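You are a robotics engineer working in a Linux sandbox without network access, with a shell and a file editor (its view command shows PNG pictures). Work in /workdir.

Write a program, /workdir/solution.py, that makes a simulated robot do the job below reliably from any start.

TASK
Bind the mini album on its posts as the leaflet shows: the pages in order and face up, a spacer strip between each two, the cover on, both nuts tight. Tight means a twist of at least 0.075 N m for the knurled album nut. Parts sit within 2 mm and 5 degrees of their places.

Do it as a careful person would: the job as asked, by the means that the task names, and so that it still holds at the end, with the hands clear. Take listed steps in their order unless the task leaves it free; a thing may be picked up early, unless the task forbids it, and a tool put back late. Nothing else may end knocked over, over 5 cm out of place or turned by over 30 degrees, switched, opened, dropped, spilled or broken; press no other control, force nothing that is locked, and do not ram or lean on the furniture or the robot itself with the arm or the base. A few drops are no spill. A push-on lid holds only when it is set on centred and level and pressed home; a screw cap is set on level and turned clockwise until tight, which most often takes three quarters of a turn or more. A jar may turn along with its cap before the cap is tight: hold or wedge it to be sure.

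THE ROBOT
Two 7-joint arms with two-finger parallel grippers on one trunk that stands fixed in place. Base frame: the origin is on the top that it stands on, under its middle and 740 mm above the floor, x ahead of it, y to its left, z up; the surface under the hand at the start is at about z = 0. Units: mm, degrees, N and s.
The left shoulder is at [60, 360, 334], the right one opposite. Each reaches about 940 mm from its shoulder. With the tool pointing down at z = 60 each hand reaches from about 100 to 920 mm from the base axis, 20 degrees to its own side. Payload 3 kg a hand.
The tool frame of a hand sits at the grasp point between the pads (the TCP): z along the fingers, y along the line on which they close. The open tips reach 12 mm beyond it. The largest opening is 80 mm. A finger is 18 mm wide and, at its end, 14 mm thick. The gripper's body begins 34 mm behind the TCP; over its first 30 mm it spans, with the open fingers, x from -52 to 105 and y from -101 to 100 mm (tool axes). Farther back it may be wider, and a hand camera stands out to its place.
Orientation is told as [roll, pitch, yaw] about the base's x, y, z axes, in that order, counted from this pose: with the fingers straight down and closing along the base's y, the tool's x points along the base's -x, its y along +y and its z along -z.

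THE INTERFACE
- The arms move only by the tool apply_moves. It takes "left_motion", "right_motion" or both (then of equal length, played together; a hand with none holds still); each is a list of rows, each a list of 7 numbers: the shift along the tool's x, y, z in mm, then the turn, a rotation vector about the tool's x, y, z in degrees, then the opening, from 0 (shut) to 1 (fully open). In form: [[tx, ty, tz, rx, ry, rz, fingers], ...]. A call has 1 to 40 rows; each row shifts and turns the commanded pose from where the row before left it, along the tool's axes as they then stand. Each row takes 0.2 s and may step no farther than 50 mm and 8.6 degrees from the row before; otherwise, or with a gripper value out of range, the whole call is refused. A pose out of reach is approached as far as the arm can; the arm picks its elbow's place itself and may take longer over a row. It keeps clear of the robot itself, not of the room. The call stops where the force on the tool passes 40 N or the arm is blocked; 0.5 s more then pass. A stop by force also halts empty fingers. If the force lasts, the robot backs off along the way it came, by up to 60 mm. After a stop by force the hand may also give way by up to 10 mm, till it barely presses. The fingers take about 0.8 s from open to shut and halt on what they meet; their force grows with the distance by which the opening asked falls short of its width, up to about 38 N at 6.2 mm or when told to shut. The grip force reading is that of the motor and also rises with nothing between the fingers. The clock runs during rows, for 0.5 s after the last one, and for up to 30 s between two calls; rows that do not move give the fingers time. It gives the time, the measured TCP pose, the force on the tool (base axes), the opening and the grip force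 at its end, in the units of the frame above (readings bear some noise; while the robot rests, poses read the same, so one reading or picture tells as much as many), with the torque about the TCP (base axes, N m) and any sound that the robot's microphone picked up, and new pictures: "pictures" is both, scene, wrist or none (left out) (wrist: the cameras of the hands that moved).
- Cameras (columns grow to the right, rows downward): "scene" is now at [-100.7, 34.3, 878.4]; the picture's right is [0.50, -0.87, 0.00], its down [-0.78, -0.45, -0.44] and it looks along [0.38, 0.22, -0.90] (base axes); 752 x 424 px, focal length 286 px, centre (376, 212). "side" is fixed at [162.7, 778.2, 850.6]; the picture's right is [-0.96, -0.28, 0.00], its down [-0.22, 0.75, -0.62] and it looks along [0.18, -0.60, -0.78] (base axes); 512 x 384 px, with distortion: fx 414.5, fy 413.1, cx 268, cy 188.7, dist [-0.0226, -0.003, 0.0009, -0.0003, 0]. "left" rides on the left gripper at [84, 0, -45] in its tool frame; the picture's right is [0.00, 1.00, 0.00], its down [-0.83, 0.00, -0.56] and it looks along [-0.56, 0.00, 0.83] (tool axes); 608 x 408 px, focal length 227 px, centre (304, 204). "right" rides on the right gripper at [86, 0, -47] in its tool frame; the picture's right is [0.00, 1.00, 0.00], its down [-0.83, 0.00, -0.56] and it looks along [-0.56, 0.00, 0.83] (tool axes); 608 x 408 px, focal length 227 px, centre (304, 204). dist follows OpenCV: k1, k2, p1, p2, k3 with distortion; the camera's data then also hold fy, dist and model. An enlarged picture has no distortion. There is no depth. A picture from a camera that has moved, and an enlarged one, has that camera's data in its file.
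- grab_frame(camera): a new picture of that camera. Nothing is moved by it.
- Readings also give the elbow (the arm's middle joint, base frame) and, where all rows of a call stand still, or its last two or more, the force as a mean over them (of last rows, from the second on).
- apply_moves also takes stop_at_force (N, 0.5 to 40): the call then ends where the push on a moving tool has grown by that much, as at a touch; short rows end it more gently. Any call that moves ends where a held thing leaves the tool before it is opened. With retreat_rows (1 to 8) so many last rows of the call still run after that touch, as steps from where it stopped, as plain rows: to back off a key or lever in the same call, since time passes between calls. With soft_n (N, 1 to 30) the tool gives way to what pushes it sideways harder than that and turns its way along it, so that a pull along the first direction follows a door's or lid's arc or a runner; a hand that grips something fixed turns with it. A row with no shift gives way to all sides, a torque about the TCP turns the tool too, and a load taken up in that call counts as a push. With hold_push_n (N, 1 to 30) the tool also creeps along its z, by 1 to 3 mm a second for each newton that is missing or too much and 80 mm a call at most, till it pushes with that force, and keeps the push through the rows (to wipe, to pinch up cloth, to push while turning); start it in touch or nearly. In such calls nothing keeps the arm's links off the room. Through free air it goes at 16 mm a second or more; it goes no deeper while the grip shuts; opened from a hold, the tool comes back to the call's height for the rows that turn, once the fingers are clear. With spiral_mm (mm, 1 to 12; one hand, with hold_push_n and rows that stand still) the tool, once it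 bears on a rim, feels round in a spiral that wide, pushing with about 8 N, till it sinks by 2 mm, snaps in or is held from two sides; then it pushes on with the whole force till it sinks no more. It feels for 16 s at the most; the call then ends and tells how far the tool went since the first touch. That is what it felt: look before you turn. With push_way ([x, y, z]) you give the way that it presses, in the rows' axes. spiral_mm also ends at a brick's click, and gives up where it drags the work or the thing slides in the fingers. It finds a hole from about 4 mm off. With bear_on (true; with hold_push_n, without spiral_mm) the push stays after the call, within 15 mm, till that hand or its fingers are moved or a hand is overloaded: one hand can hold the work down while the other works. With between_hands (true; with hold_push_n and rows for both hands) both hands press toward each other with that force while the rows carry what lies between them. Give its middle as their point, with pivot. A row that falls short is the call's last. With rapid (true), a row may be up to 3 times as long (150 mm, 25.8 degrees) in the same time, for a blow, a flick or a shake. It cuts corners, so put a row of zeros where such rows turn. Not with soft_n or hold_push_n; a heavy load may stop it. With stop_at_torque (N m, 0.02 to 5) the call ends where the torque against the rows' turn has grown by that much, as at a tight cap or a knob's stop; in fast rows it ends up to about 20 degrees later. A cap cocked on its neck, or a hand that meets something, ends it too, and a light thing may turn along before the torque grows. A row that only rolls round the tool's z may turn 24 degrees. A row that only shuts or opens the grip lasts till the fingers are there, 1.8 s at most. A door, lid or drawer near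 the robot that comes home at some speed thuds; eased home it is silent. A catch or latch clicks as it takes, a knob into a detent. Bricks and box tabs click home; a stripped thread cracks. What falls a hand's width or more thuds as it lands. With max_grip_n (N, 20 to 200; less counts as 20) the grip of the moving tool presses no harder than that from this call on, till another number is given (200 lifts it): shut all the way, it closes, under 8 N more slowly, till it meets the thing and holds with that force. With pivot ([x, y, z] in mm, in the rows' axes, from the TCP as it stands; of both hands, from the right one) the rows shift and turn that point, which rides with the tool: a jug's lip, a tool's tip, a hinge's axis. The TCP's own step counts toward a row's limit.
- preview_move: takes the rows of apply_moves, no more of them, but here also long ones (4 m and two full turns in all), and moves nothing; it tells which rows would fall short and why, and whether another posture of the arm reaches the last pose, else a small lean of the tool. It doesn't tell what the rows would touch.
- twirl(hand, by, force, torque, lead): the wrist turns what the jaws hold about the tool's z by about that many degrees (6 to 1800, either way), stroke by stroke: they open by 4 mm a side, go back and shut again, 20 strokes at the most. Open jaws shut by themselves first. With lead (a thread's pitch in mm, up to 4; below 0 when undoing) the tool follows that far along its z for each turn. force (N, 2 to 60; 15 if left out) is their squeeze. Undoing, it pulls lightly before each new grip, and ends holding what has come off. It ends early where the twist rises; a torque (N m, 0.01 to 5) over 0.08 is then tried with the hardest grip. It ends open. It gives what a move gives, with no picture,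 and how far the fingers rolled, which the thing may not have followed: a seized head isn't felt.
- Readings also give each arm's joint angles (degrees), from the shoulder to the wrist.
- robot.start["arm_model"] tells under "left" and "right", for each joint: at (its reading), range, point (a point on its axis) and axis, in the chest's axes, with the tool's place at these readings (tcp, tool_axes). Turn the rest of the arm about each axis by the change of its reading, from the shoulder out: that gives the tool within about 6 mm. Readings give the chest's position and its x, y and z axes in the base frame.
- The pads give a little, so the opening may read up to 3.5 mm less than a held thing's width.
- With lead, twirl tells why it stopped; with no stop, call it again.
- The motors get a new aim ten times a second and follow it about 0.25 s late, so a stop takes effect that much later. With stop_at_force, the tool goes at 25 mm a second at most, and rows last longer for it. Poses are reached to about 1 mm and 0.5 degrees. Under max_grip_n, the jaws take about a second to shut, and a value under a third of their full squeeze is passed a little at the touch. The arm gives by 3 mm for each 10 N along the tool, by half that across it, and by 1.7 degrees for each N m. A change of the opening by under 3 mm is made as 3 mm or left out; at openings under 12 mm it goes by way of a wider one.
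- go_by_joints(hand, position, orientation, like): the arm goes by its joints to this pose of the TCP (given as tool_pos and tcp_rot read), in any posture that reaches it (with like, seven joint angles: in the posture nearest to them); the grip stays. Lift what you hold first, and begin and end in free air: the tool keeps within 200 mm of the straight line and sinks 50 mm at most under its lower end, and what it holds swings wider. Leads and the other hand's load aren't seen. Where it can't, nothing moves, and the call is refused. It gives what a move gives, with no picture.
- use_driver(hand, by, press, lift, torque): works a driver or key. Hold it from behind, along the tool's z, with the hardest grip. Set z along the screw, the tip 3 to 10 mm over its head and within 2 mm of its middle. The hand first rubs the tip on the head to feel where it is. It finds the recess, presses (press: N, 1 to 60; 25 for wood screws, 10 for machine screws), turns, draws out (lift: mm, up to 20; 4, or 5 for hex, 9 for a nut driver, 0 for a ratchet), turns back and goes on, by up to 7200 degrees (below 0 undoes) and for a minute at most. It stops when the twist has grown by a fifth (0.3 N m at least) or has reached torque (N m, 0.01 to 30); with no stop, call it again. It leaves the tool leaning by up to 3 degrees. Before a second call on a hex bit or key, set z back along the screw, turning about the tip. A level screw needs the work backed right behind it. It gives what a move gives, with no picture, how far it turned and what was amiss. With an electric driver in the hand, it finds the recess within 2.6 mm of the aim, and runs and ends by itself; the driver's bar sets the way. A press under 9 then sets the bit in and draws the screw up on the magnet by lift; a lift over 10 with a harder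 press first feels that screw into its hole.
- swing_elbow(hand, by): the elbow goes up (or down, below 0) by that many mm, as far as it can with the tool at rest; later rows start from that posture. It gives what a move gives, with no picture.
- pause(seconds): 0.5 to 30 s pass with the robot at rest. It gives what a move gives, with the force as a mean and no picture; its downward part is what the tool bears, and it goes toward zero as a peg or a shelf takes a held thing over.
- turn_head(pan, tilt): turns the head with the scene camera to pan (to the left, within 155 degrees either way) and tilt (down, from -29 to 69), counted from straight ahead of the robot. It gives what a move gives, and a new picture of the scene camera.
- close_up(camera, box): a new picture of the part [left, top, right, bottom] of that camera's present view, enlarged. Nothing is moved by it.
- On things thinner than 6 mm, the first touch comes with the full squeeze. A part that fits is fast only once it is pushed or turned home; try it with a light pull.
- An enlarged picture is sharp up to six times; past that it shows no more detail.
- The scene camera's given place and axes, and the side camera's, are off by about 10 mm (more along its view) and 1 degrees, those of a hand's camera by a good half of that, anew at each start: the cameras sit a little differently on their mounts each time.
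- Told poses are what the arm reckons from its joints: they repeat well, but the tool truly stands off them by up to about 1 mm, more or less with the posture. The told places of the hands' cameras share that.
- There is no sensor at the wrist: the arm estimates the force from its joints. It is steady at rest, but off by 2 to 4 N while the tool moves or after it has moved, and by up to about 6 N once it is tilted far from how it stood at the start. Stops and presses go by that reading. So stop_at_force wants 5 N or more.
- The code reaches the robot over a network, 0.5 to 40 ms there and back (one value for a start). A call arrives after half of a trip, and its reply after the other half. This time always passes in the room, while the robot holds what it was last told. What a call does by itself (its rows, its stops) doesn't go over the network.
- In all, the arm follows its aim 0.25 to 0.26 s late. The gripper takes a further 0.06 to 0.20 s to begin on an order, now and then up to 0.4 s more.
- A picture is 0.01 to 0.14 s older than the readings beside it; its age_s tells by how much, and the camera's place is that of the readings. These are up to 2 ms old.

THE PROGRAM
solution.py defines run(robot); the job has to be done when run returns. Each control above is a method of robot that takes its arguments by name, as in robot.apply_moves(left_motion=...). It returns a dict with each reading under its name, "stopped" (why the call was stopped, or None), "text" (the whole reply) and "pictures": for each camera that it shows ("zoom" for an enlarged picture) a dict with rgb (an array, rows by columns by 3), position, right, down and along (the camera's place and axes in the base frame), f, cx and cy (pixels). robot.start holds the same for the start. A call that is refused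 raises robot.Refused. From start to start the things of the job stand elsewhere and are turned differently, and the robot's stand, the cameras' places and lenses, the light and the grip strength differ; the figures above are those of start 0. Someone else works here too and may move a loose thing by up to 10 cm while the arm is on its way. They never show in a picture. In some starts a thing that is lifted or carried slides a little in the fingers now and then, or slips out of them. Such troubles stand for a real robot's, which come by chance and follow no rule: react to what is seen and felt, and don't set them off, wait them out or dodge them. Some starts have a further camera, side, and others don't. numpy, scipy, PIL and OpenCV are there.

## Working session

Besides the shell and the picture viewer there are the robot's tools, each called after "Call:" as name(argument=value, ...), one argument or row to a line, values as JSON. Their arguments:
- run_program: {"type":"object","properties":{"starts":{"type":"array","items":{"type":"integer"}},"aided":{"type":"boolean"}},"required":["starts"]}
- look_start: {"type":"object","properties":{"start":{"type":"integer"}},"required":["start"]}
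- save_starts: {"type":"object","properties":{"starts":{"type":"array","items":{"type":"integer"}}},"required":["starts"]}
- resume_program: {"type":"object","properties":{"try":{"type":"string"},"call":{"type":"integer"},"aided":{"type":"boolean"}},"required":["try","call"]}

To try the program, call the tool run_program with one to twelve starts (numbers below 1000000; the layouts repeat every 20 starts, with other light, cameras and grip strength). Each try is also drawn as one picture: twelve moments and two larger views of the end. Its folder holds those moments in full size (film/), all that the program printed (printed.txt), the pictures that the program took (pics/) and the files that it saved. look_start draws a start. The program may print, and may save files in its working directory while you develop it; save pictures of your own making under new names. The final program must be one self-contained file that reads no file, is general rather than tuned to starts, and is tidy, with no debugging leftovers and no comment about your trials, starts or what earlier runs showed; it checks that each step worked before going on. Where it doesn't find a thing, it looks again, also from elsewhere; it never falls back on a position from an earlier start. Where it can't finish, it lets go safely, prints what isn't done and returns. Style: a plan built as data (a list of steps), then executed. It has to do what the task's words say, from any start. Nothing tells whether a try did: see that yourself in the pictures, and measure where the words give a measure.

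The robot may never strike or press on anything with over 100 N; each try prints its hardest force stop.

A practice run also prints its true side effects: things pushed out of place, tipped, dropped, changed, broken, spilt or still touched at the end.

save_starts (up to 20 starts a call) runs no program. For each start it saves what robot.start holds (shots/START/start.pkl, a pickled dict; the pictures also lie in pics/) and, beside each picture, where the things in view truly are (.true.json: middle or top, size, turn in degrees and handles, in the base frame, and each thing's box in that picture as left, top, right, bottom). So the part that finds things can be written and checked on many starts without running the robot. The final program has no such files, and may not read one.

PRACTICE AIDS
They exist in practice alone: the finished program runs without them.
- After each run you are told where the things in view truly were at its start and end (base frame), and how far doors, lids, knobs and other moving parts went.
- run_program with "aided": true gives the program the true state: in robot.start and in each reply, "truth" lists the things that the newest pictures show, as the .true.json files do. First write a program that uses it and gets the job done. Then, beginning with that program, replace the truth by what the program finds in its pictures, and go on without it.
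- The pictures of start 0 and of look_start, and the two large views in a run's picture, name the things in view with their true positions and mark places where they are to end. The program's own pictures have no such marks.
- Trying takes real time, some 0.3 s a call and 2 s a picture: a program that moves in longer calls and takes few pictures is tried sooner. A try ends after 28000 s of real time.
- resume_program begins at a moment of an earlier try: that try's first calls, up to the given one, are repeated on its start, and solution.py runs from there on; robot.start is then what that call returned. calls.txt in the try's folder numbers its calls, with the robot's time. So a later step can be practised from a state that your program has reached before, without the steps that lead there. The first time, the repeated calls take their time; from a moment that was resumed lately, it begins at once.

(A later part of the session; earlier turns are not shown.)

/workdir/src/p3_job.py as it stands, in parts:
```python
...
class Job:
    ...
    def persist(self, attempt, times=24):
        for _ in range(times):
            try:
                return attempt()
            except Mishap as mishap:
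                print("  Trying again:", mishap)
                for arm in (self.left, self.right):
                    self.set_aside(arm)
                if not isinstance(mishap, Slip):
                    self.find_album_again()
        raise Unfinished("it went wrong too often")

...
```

```bash
cd /workdir; for f in runs/058_*/log.txt; do echo "== $f"; grep -v "^    view\|by joints\|  gap \|stopped\|choice" $f | awk '/INJECT/{n=0; p=1} /^Step/{p=0} p && n<14 && /INJECT|fell|top |Trying|Stopped/{print; n++}' | grep -v "no grip fits" | sed 's/Trying again: //' | cut -c1-135 | head -48; done | head -230
```

```text
== runs/058_start43001/log.txt
  INJECT hover drop blue back 0 stack 0
  fell to ?  TRUE [286.0, 169.0, 36.0] y-90.0 t61 z[11.0, 62.0]
  top blue s 0.53 off [ 0.57 -0.27  0.01] tilt 2.8  TRUE [286.0, 169.0, 36.0] y-90.0 t61 z[11.0, 62.0]
  the blue slipped out of the fingers   [294s]
  the blue is not where it was   [391s]
  the blue is not where it was   [488s]
Stopped: no loose blue was found   [580s]
== runs/058_start43002/log.txt
  INJECT hover drop blue back 0 stack 0
  fell to [280.5 169.9 15.0] h-0.3 t2.6  TRUE [280.0, 170.0, 15.0] y-90.0 t0 z[11.0, 18.0]
  top blue s 0.96 off [ 0.05 -0.12 -0.5 ] tilt 0.3  TRUE [280.0, 170.0, 15.0] y-90.0 t0 z[11.0, 18.0]
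  top blue s 0.97 off [ 0.1  -0.61 -0.35] tilt 0.2  TRUE [280.0, 170.0, 15.0] y-90.0 t0 z[11.0, 18.0]
  INJECT hover drop spacer back 0 stack 3.0
  fell to [299.1 168.9 18.3] h-0.3 t3.6  TRUE [298.0, 170.0, 16.0] y90.0 t0 z[14.0, 18.0]
  top spacer s 0.90 off [-0.14 -0.57  0.12] tilt 0.4  TRUE [298.0, 170.0, 16.0] y90.0 t0 z[14.0, 18.0]
  top spacer s 0.90 off [ 0.03 -0.55  0.2 ] tilt 0.5  TRUE [298.0, 170.0, 16.0] y90.0 t0 z[14.0, 18.0]
  INJECT hover drop pink back 4 stack 7.0
  fell to [269.2 169.6 22.1] h-0.1 t1.3  TRUE [269.0, 170.0, 22.0] y-90.0 t0 z[18.0, 25.0]
  top pink s 0.60 off [ 0.23  0.44 -3.25] tilt 2.1  TRUE [269.0, 170.0, 22.0] y-90.0 t0 z[18.0, 25.0]
  the pink slipped out of the fingers   [475s]
  top pink s 0.95 off [ 0.7   0.05 -0.21] tilt 0.2  TRUE [281.0, 170.0, 22.0] y-90.0 t0 z[18.0, 25.0]
  INJECT hover drop spacer back 0 stack 17.0
  fell to [298.9 168.9 39.0] h0.4 t8.3  TRUE [299.0, 171.0, 30.0] y90.0 t0 z[28.0, 33.0]
  top spacer s 0.87 off [0.29 0.2  0.21] tilt 0.2  TRUE [299.0, 171.0, 30.0] y90.0 t0 z[28.0, 33.0]
  top spacer s 0.91 off [0.47 0.25 0.25] tilt 0.1  TRUE [299.0, 171.0, 30.0] y90.0 t0 z[28.0, 33.0]
  INJECT hover drop yellow back 6 stack 21.0
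  fell to [268.1 170.4 37.0] h-0.7 t0.8  TRUE [268.0, 171.0, 36.0] y-91.0 t0 z[32.0, 40.0]
  top yellow s 0.64 off [-0.16  0.91 -2.24] tilt 1.6  TRUE [268.0, 171.0, 36.0] y-91.0 t0 z[32.0, 40.0]
  the yellow slipped out of the fingers   [744s]
  top yellow s 0.99 off [-0.01  0.51  0.1 ] tilt 0.4  TRUE [280.0, 171.0, 36.0] y-90.0 t0 z[32.0, 40.0]
  INJECT hover drop spacer back 0 stack 24.0
  fell to [298.8 170.5 40.1] h-0.0 t3.0  TRUE [298.0, 171.0, 37.0] y90.0 t1 z[35.0, 40.0]
  top spacer s 0.92 off [-0.02  0.3  -0.05] tilt 0.3  TRUE [298.0, 171.0, 37.0] y90.0 t1 z[35.0, 40.0]
  top spacer s 0.93 off [ 0.01  0.03 -0.36] tilt 0.6  TRUE [298.0, 171.0, 37.0] y90.0 t1 z[35.0, 40.0]
  INJECT hover drop purple back 5 stack 28.0
  fell to [269.3 169.7 44.2] h-0.0 t5.0  TRUE [269.0, 170.0, 42.0] y-90.0 t5 z[36.0, 48.0]
  top purple s 0.57 off [-0.13 -0.04 -2.73] tilt 1.1  TRUE [269.0, 170.0, 42.0] y-90.0 t5 z[36.0, 48.0]
  the purple slipped out of the fingers   [872s]
  top purple s 0.94 off [ 0.07  0.08 -0.3 ] tilt 1.0  TRUE [280.0, 171.0, 41.0] y-90.0 t1 z[39.0, 43.0]
  INJECT hover drop cover back 0 stack 31.0
  fell to [280.3 170.6 47.4] h-0.1 t0.7  TRUE [280.0, 171.0, 44.0] y-90.0 t1 z[42.0, 47.0]
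  top cover s 0.92 off [-0.35 -0.09 -0.1 ] tilt 0.6  TRUE [280.0, 171.0, 44.0] y-90.0 t1 z[42.0, 47.0]
  top cover s 0.93 off [-0.08  0.55 -0.22] tilt 0.6  TRUE [280.0, 171.0, 44.0] y-90.0 t1 z[42.0, 47.0]
  INJECT hover drop nut back 0 stack 35.0
  fell to [299.9 129.0 60.0] h-0.0 t0.6  TRUE [299.0, 130.0, 58.0] y-90.0 t0 z[52.0, 64.0]
  the nut slipped out of the fingers   [994s]
  the nut has shifted in the fingers   [1031s]
  fell to [299.3 129.3 15.7] h-0.0 t0.5  TRUE [299.0, 130.0, 12.0] y114.0 t0 z[6.0, 18.0]
  the nut did not take the thread   [1138s]
  the nut is not where it was   [1149s]
  fell to [300.2 129.9 29.5] h-0.0 t0.3  TRUE [300.0, 130.0, 24.0] y-130.0 t0 z[18.0, 30.0]
  the nut did not take the thread   [1208s]
  fell to [296.6 131.0 28.7] h-0.0 t0.5  TRUE [296.0, 131.0, 24.0] y-128.0 t0 z[18.0, 30.0]
== runs/058_start43004/log.txt
  INJECT hover drop spacer back 0 stack 3.0
  fell to [298.7 170.0 17.8] h0.2 t1.2  TRUE [299.0, 170.0, 16.0] y90.0 t0 z[14.0, 18.0]
  top spacer s 0.91 off [ 0.12  0.32 -0.07] tilt 0.1  TRUE [299.0, 170.0, 16.0] y90.0 t0 z[14.0, 18.0]
  top spacer s 0.90 off [ 0.17  0.4  -0.13] tilt 0.2  TRUE [299.0, 170.0, 16.0] y90.0 t0 z[14.0, 18.0]
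  INJECT hover drop pink back 0 stack 7.0
  fell to [279.3 169.3 45.3] h-0.3 t13.3  TRUE [281.0, 170.0, 40.0] y-93.0 t45 z[18.0, 62.0]
  top pink s 0.50 off [-2.63 -0.05 29.77] tilt 41.4  TRUE [281.0, 170.0, 40.0] y-93.0 t45 z[18.0, 62.0]
  the pink slipped out of the fingers   [488s]
  the fingers did not get hold of the pink   [553s]
  the pink is not where it was   [589s]
  top pink s 0.92 off [ 0.62  0.62 -0.07] tilt 0.6  TRUE [281.0, 171.0, 22.0] y-90.0 t0 z[18.0, 25.0]
  INJECT hover drop spacer back 0 stack 10.0
  fell to [297.6 167.0 31.5] h0.3 t1.9  TRUE [298.0, 170.0, 23.0] y90.0 t0 z[21.0, 25.0]
  top spacer s 0.92 off [-0.41 -0.61  0.32] tilt 0.2  TRUE [298.0, 170.0, 23.0] y90.0 t0 z[21.0, 25.0]
  top spacer s 0.89 off [-0.46 -0.04  0.14] tilt 0.1  TRUE [298.0, 170.0, 23.0] y90.0 t0 z[21.0, 25.0]
  INJECT hover drop green back 14 stack 14.0
  fell to [267.0 169.9 29.1] h0.1 t1.7  TRUE [267.0, 171.0, 29.0] y-90.0 t0 z[25.0, 33.0]
  top green s 0.54 off [-0.39  1.04 -2.39] tilt 1.9  TRUE [267.0, 171.0, 29.0] y-90.0 t0 z[25.0, 33.0]
  the green slipped out of the fingers   [823s]
  top green s 0.90 off [0.53 0.4  0.31] tilt 0.5  TRUE [281.0, 171.0, 29.0] y-90.0 t0 z[25.0, 33.0]
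  INJECT hover drop spacer back 0 stack 17.0
  fell to [298.2 167.8 38.7] h0.6 t5.8  TRUE [299.0, 170.0, 30.0] y90.0 t0 z[28.0, 33.0]
  top spacer s 0.91 off [ 0.39 -0.57  0.32] tilt 0.2  TRUE [299.0, 170.0, 30.0] y90.0 t0 z[28.0, 33.0]
  top spacer s 0.91 off [ 0.34 -0.48  0.23] tilt 0.1  TRUE [299.0, 170.0, 30.0] y90.0 t0 z[28.0, 33.0]
  INJECT hover drop yellow back 8 stack 21.0
  fell to [269.4 170.1 36.9] h-0.2 t0.4  TRUE [269.0, 171.0, 36.0] y-90.0 t0 z[32.0, 40.0]
  top yellow s 0.58 off [ 0.63  1.1  -2.1 ] tilt 1.6  TRUE [269.0, 171.0, 36.0] y-90.0 t0 z[32.0, 40.0]
  the yellow slipped out of the fingers   [951s]
  top yellow s 0.92 off [ 0.76 -0.21  0.06] tilt 0.4  TRUE [281.0, 171.0, 36.0] y-90.0 t0 z[32.0, 40.0]
  INJECT hover drop spacer back 4 stack 24.0
  fell to [283.6 169.8 44.0] h-0.0 t2.5  TRUE [284.0, 171.0, 42.0] y90.0 t180 z[39.0, 44.0]
  top spacer s 0.56 off [ 1.73 -2.06  3.84] tilt 1.9  TRUE [299.0, 170.0, 30.0] y90.0 t0 z[28.0, 32.0]
  the spacer slipped out of the fingers   [1033s]
  top spacer s 0.90 off [-0.95  0.13 -0.06] tilt 0.3  TRUE [298.0, 171.0, 37.0] y90.0 t180 z[35.0, 40.0]
  INJECT hover drop purple back 0 stack 28.0
  fell to [278.0 170.4 48.6] h-2.1 t13.2  TRUE [279.0, 171.0, 47.0] y-92.0 t15 z[35.0, 59.0]
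  top purple s 0.97 off [-2.06 -0.   10.81] tilt 14.5  TRUE [279.0, 171.0, 47.0] y-92.0 t15 z[35.0, 59.0]
  top purple s 0.97 off [-1.96 -0.19 11.04] tilt 14.7  TRUE [279.0, 171.0, 47.0] y-92.0 t15 z[35.0, 59.0]
  top purple s 0.96 off [-2.27  0.28 10.73] tilt 14.1  TRUE [278.0, 171.0, 47.0] y-92.0 t14 z[35.0, 59.0]
  top purple s 0.92 off [-2.25 -0.05 11.14] tilt 14.4  TRUE [278.0, 171.0, 47.0] y-92.0 t14 z[35.0, 59.0]
  top purple s 0.94 off [-2.66  0.6  10.58] tilt 14.6  TRUE [278.0, 172.0, 47.0] y-93.0 t15 z[35.0, 59.0]
Stopped: the purple does not lie flat on the stack   [1197s]
== runs/058_start43006/log.txt
  INJECT hover drop blue back 10 stack 0
  fell to [218.5 269.3 14.3] h0.7 t1.1  TRUE [218.0, 270.0, 15.0] y-89.0 t0 z[11.0, 18.0]
  top blue s 0.46 off [ 0.39 -0.2  -2.81] tilt 4.7  TRUE [218.0, 270.0, 15.0] y-89.0 t0 z[11.0, 18.0]
  the blue slipped out of the fingers   [309s]
  top blue s 0.95 off [-0.01 -0.28 -0.57] tilt 0.5  TRUE [230.0, 270.0, 15.0] y-90.0 t0 z[11.0, 18.0]
  INJECT hover drop pink back 9 stack 7.0
  fell to [218.2 269.1 21.5] h0.1 t1.9  TRUE [218.0, 269.0, 22.0] y-90.0 t0 z[18.0, 25.0]
  top pink s 0.48 off [ 0.28  0.31 -2.4 ] tilt 1.3  TRUE [218.0, 269.0, 22.0] y-90.0 t0 z[18.0, 25.0]
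  the pink slipped out of the fingers   [474s]
  top pink s 0.85 off [ 0.22 -0.19 -0.17] tilt 0.5  TRUE [230.0, 270.0, 22.0] y-90.0 t0 z[18.0, 25.0]
  INJECT hover drop spacer back 11 stack 17.0
  fell to [272.5 259.3 13.2] h0.6 t15.8  TRUE [248.0, 271.0, 23.0] y90.0 t0 z[21.0, 25.0]
  top spacer s 0.49 off [ 0.64 -0.61  0.05] tilt 2.4  TRUE [248.0, 271.0, 23.0] y90.0 t0 z[21.0, 25.0]
  the spacer slipped out of the fingers   [795s]
  fell to [309.7 261.4 10.9] h-0.0 t2.5  TRUE [309.0, 262.0, 8.0] y90.0 t180 z[6.0, 10.0]
  top spacer s 0.87 off [-0.17  0.27  0.08] tilt 0.7  TRUE [249.0, 271.0, 30.0] y90.0 t180 z[28.0, 33.0]
  INJECT hover drop yellow back 14 stack 21.0
  fell to [215.9 268.8 36.5] h-0.9 t0.2  TRUE [216.0, 269.0, 36.0] y-91.0 t0 z[33.0, 40.0]
  top yellow s 0.52 off [-0.16 -0.1  -2.56] tilt 2.0  TRUE [216.0, 269.0, 36.0] y-91.0 t0 z[33.0, 40.0]
  the yellow slipped out of the fingers   [963s]
  top yellow s 0.98 off [ 0.31 -0.14  0.61] tilt 0.2  TRUE [230.0, 271.0, 36.0] y-90.0 t0 z[32.0, 40.0]
  INJECT hover drop nut back 0 stack 35.0
  fell to [249.4 229.6 60.1] h45.0 t0.4  TRUE [249.0, 230.0, 58.0] y-45.0 t0 z[52.0, 64.0]
  the nut slipped out of the fingers   [1486s]
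== runs/058_start43008/log.txt
  INJECT hover drop blue back 0 stack 0
  fell to [280.0 271.0 41.7] h-0.2 t14.3  TRUE [280.0, 271.0, 41.0] y-90.0 t18 z[28.0, 54.0]
  top blue s 0.52 off [-1.    0.45 30.37] tilt 17.7  TRUE [280.0, 271.0, 41.0] y-90.0 t18 z[28.0, 54.0]
  the blue slipped out of the fingers   [290s]
  top blue s 0.96 off [-0.16 -1.12  0.04] tilt 0.1  TRUE [280.0, 269.0, 15.0] y-90.0 t0 z[11.0, 18.0]
  INJECT hover drop pink back 13 stack 7.0
  fell to [268.0 270.1 21.7] h-0.3 t1.8  TRUE [268.0, 270.0, 22.0] y-90.0 t0 z[18.0, 25.0]
  top pink s 0.64 off [ 0.44  1.31 -2.  ] tilt 2.0  TRUE [268.0, 270.0, 22.0] y-90.0 t0 z[18.0, 25.0]
  top pink s 0.58 off [-1.03 -2.15 13.33] tilt 1.1  TRUE [268.0, 270.0, 22.0] y-90.0 t0 z[18.0, 25.0]
  top pink s 0.60 off [ 0.67  1.64 -2.25] tilt 1.8  TRUE [268.0, 271.0, 22.0] y-90.0 t0 z[18.0, 25.0]
  top pink s 0.63 off [-0.47 -1.25 13.  ] tilt 0.4  TRUE [268.0, 271.0, 22.0] y-90.0 t0 z[18.0, 25.0]
  top pink s 0.60 off [ 0.98 -0.11 -1.5 ] tilt 2.7  TRUE [268.0, 272.0, 22.0] y-90.0 t0 z[18.0, 25.0]
Stopped: the pink does not lie flat on the stack   [627s]
== runs/058_start43011/log.txt
  INJECT hover drop blue back 0 stack 0
  fell to [281.2 169.8 15.0] h-0.3 t2.2  TRUE [280.0, 170.0, 15.0] y-90.0 t0 z[11.0, 18.0]
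  top blue s 0.96 off [ 0.43 -0.77  0.2 ] tilt 0.1  TRUE [280.0, 170.0, 15.0] y-90.0 t0 z[11.0, 18.0]
  top blue s 0.92 off [ 0.44 -0.4   0.02] tilt 0.3  TRUE [280.0, 170.0, 15.0] y-90.0 t0 z[11.0, 18.0]
  INJECT hover drop spacer back 0 stack 3.0
  fell to [299.5 169.3 18.4] h0.2 t2.3  TRUE [298.0, 170.0, 16.0] y90.0 t0 z[14.0, 18.0]
  top spacer s 0.91 off [ 0.09 -0.33  0.39] tilt 0.2  TRUE [298.0, 170.0, 16.0] y90.0 t0 z[14.0, 18.0]
  top spacer s 0.92 off [ 0.06 -0.42  0.25] tilt 0.2  TRUE [298.0, 170.0, 16.0] y90.0 t0 z[14.0, 18.0]
  INJECT hover drop pink back 0 stack 7.0
  fell to [281.4 169.6 22.0] h-0.1 t0.9  TRUE [280.0, 170.0, 22.0] y-90.0 t0 z[18.0, 25.0]
  top pink s 0.93 off [ 0.56 -0.71  0.6 ] tilt 0.1  TRUE [280.0, 170.0, 22.0] y-90.0 t0 z[18.0, 25.0]
  top pink s 0.85 off [ 0.48 -0.34  0.24] tilt 0.3  TRUE [280.0, 170.0, 22.0] y-90.0 t0 z[18.0, 25.0]
  INJECT hover drop green back 0 stack 14.0
  fell to [281.1 170.2 29.9] h0.0 t0.9  TRUE [280.0, 171.0, 29.0] y-90.0 t0 z[25.0, 33.0]
  top green s 0.87 off [0.09 0.26 0.53] tilt 0.2  TRUE [280.0, 171.0, 29.0] y-90.0 t0 z[25.0, 33.0]
  top green s 0.94 off [ 0.03 -0.18  0.83] tilt 0.0  TRUE [280.0, 171.0, 29.0] y-90.0 t0 z[25.0, 33.0]
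  INJECT hover drop yellow back 0 stack 21.0
  fell to [280.6 171.1 46.5] h-0.4 t27.8  TRUE [279.0, 171.0, 46.0] y-90.0 t29 z[30.0, 62.0]
  top yellow s 0.69 off [-2.14  0.81 16.89] tilt 25.3  TRUE [279.0, 171.0, 46.0] y-90.0 t29 z[30.0, 62.0]
  top yellow s 0.69 off [-2.14  0.87 16.67] tilt 25.0  TRUE [279.0, 171.0, 46.0] y-90.0 t29 z[30.0, 62.0]
  top yellow s 0.59 off [-0.37 -0.01 23.6 ] tilt 29.0  TRUE [278.0, 171.0, 46.0] y-90.0 t29 z[29.0, 62.0]
  top yellow s 0.49 off [ 0.96  0.43 21.88] tilt 25.2  TRUE [276.0, 171.0, 45.0] y-91.0 t30 z[28.0, 62.0]
  top yellow s 0.51 off [-0.72  1.32 27.08] tilt 37.2  TRUE [275.0, 172.0, 45.0] y-89.0 t30 z[28.0, 62.0]
Stopped: the yellow does not lie flat on the stack   [881s]
== runs/058_start43013/log.txt
  INJECT hover drop blue back 0 stack 0
  fell to ?  TRUE [286.0, 170.0, 36.0] y-90.0 t61 z[11.0, 62.0]
  top blue s 0.62 off [ 0.07  0.07 -2.98] tilt 0.1  TRUE [286.0, 170.0, 36.0] y-90.0 t61 z[11.0, 62.0]
  the blue slipped out of the fingers   [296s]
Stopped: no loose blue was found   [389s]
== runs/058_start43017/log.txt
  INJECT hover drop spacer back 12 stack 3.0
  fell to [237.4 219.4 21.6] h0.2 t21.9  TRUE [237.0, 220.0, 19.0] y90.0 t21 z[14.0, 24.0]
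  top spacer s 0.55 off [ 0.56 -0.11 -2.93] tilt 3.7  TRUE [237.0, 220.0, 19.0] y90.0 t21 z[14.0, 24.0]
  the spacer slipped out of the fingers   [392s]
  top spacer s 0.92 off [ 0.09  0.81 -0.61] tilt 0.3  TRUE [248.0, 221.0, 16.0] y90.0 t0 z[14.0, 18.0]
  INJECT hover drop spacer back 13 stack 17.0
  fell to [237.3 220.5 36.0] h1.0 t18.0  TRUE [237.0, 221.0, 33.0] y91.0 t19 z[28.0, 38.0]
  top spacer s 0.49 off [ 0.52  0.6  -3.69] tilt 2.5  TRUE [249.0, 221.0, 23.0] y90.0 t0 z[21.0, 25.0]
  the spacer slipped out of the fingers   [803s]
  top spacer s 0.88 off [-0.   -0.1  -0.52] tilt 0.4  TRUE [249.0, 221.0, 30.0] y90.0 t0 z[28.0, 33.0]
  INJECT hover drop spacer back 0 stack 24.0
  fell to [249.2 219.4 49.1] h0.8 t4.2  TRUE [249.0, 221.0, 46.0] y90.0 t0 z[44.0, 48.0]
  top spacer s 0.85 off [0.06 0.22 8.51] tilt 0.8  TRUE [249.0, 221.0, 46.0] y90.0 t0 z[44.0, 48.0]
  top spacer s 0.83 off [0.07 0.29 8.72] tilt 0.4  TRUE [249.0, 221.0, 46.0] y90.0 t0 z[44.0, 48.0]
  top spacer s 0.88 off [ 0.44 -0.23 -0.21] tilt 0.2  TRUE [249.0, 221.0, 37.0] y90.0 t1 z[35.0, 40.0]
  INJECT hover drop purple back 12 stack 28.0
  fell to [216.9 220.8 43.3] h0.2 t0.8  TRUE [217.0, 221.0, 41.0] y-90.0 t0 z[39.0, 43.0]
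  top purple s 0.57 off [ 0.68 -0.03  0.85] tilt 0.5  TRUE [217.0, 221.0, 41.0] y-90.0 t0 z[39.0, 43.0]
  the purple slipped out of the fingers   [1229s]
  top purple s 0.96 off [-0.21 -0.23 -0.55] tilt 0.8  TRUE [230.0, 220.0, 41.0] y-90.0 t1 z[39.0, 43.0]
  INJECT hover drop cover back 0 stack 31.0
  fell to [230.8 220.5 47.2] h-0.2 t1.2  TRUE [231.0, 221.0, 44.0] y-90.0 t1 z[42.0, 47.0]
  top cover s 0.85 off [ 0.49 -0.14 -0.78] tilt 0.6  TRUE [231.0, 221.0, 44.0] y-90.0 t1 z[42.0, 47.0]
  top cover s 0.94 off [ 0.58 -0.06 -0.47] tilt 0.6  TRUE [231.0, 221.0, 44.0] y-90.0 t1 z[42.0, 47.0]
== runs/058_start43019/log.txt
  INJECT hover drop blue back 12 stack 0
  fell to [218.6 69.5 15.0] h0.1 t1.8  TRUE [218.0, 70.0, 15.0] y-90.0 t0 z[11.0, 18.0]
  top blue s 0.56 off [ 0.27  1.03 -3.  ] tilt 1.7  TRUE [218.0, 70.0, 15.0] y-90.0 t0 z[11.0, 18.0]
  the blue slipped out of the fingers   [295s]
  top blue s 0.91 off [ 0.62  0.59 -0.48] tilt 0.2  TRUE [231.0, 71.0, 15.0] y-90.0 t0 z[11.0, 18.0]
  INJECT hover drop pink back 0 stack 7.0
  fell to [230.9 69.8 39.5] h0.3 t11.7  TRUE [230.0, 71.0, 38.0] y-90.0 t15 z[25.0, 50.0]
  top pink s 1.00 off [-0.25  0.02 21.07] tilt 15.4  TRUE [230.0, 71.0, 38.0] y-90.0 t15 z[25.0, 50.0]
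  top pink s 0.99 off [-0.2   0.3  20.38] tilt 15.1  TRUE [230.0, 71.0, 38.0] y-90.0 t15 z[25.0, 50.0]
  top pink s 0.89 off [ 0.01  0.52 -0.22] tilt 0.4  TRUE [230.0, 71.0, 22.0] y-90.0 t0 z[18.0, 25.0]
  INJECT hover drop spacer back 0 stack 10.0
  fell to [248.4 69.3 32.0] h-179.2 t5.9  TRUE [249.0, 70.0, 23.0] y-90.0 t0 z[21.0, 25.0]
  top spacer s 0.93 off [ 0.06 -0.37 -0.33] tilt 0.4  TRUE [249.0, 70.0, 23.0] y-90.0 t0 z[21.0, 25.0]
  top spacer s 0.88 off [-0.05 -0.1  -0.57] tilt 0.5  TRUE [249.0, 70.0, 23.0] y-90.0 t0 z[21.0, 25.0]
  INJECT hover drop yellow back 2 stack 21.0
  fell to [227.8 70.6 46.4] h-0.3 t28.4  TRUE [227.0, 71.0, 45.0] y-90.0 t30 z[28.0, 62.0]
  top yellow s 0.63 off [-2.74 -0.24 20.8 ] tilt 28.7  TRUE [227.0, 71.0, 45.0] y-90.0 t30 z[28.0, 62.0]
  top yellow s 0.59 off [ 0.17  1.33 -2.11] tilt 1.9  TRUE [219.0, 71.0, 36.0] y-90.0 t0 z[32.0, 40.0]
  the yellow slipped out of the fingers   [708s]
  top yellow s 0.95 off [-0.33 -0.4   0.05] tilt 0.3  TRUE [230.0, 71.0, 36.0] y-90.0 t0 z[32.0, 40.0]
  INJECT hover drop spacer back 0 stack 24.0
  fell to [248.8 69.2 41.7] h0.4 t3.2  TRUE [249.0, 71.0, 37.0] y91.0 t1 z[35.0, 40.0]
  top spacer s 0.90 off [ 0.09 -0.04 -0.54] tilt 0.9  TRUE [249.0, 71.0, 37.0] y91.0 t1 z[35.0, 40.0]
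  top spacer s 0.97 off [-0.11 -0.51  0.3 ] tilt 0.2  TRUE [249.0, 71.0, 37.0] y91.0 t1 z[35.0, 40.0]
  INJECT hover drop purple back 0 stack 28.0
  fell to [229.8 69.2 49.6] h1.3 t13.8  TRUE [230.0, 70.0, 47.0] y-89.0 t14 z[35.0, 59.0]
  top purple s 0.77 off [-0.5   0.04  8.57] tilt 11.5  TRUE [230.0, 70.0, 47.0] y-89.0 t14 z[35.0, 59.0]
  top purple s 0.97 off [-1.09 -0.26 10.29] tilt 14.2  TRUE [230.0, 70.0, 47.0] y-89.0 t14 z[35.0, 59.0]
  top purple s 0.99 off [0.56 0.08 3.01] tilt 4.2  TRUE [231.0, 71.0, 43.0] y-90.0 t4 z[37.0, 49.0]
  top purple s 0.99 off [ 0.7  -0.28  0.05] tilt 0.9  TRUE [231.0, 70.0, 41.0] y-90.0 t1 z[39.0, 43.0]
  INJECT hover drop nut back 7 stack 35.0
  fell to [326.8 29.1 26.5] h0.0 t0.3  TRUE [311.0, 45.0, 16.0] y-164.0 t61 z[1.0, 30.0]
  the nut slipped out of the fingers   [1109s]
  the fingers did not get hold of the nut   [1144s]
  INJECT hover drop nut back 0 stack 35.0
  fell to [250.1 109.6 60.0] h-45.2 t0.8  TRUE [249.0, 110.0, 58.0] y179.0 t0 z[52.0, 64.0]
  the nut slipped out of the fingers   [1421s]
```

```bash
cd /workdir; ls; cat build.sh; wc -l src/*.py solution.py; cp dev/final_057.py solution.py; ls runs | tail -15
```

```text
build.sh
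dev
pics
runs
shots
solution.py
src
src_017
src_018
src_019
src_020
src_021
src_022
src_023
src_027
src_051
src_053
src_056
src_057
start0
#!/bin/bash
cd /workdir
if [ "$1" = final ]; then cat src/p1_vision.py src/p2_arm.py src/p3_job.py | grep -v '#D$' > solution.py
else cat src/p1_vision.py src/p2_arm.py src/p3_job.py src/dbg.py > solution.py; fi
python3 -c "import solution" && wc -l solution.py
   141 src/dbg.py
   537 src/p1_vision.py
   240 src/p2_arm.py
  1087 src/p3_job.py
  2008 solution.py
  4013 total
057_start50007
057_start50008
057_start50009
057_start50010
057_start50016
058_start43001
058_start43002
058_start43004
058_start43006
058_start43008
058_start43011
058_start43013
058_start43017
058_start43019
058_start50000
```

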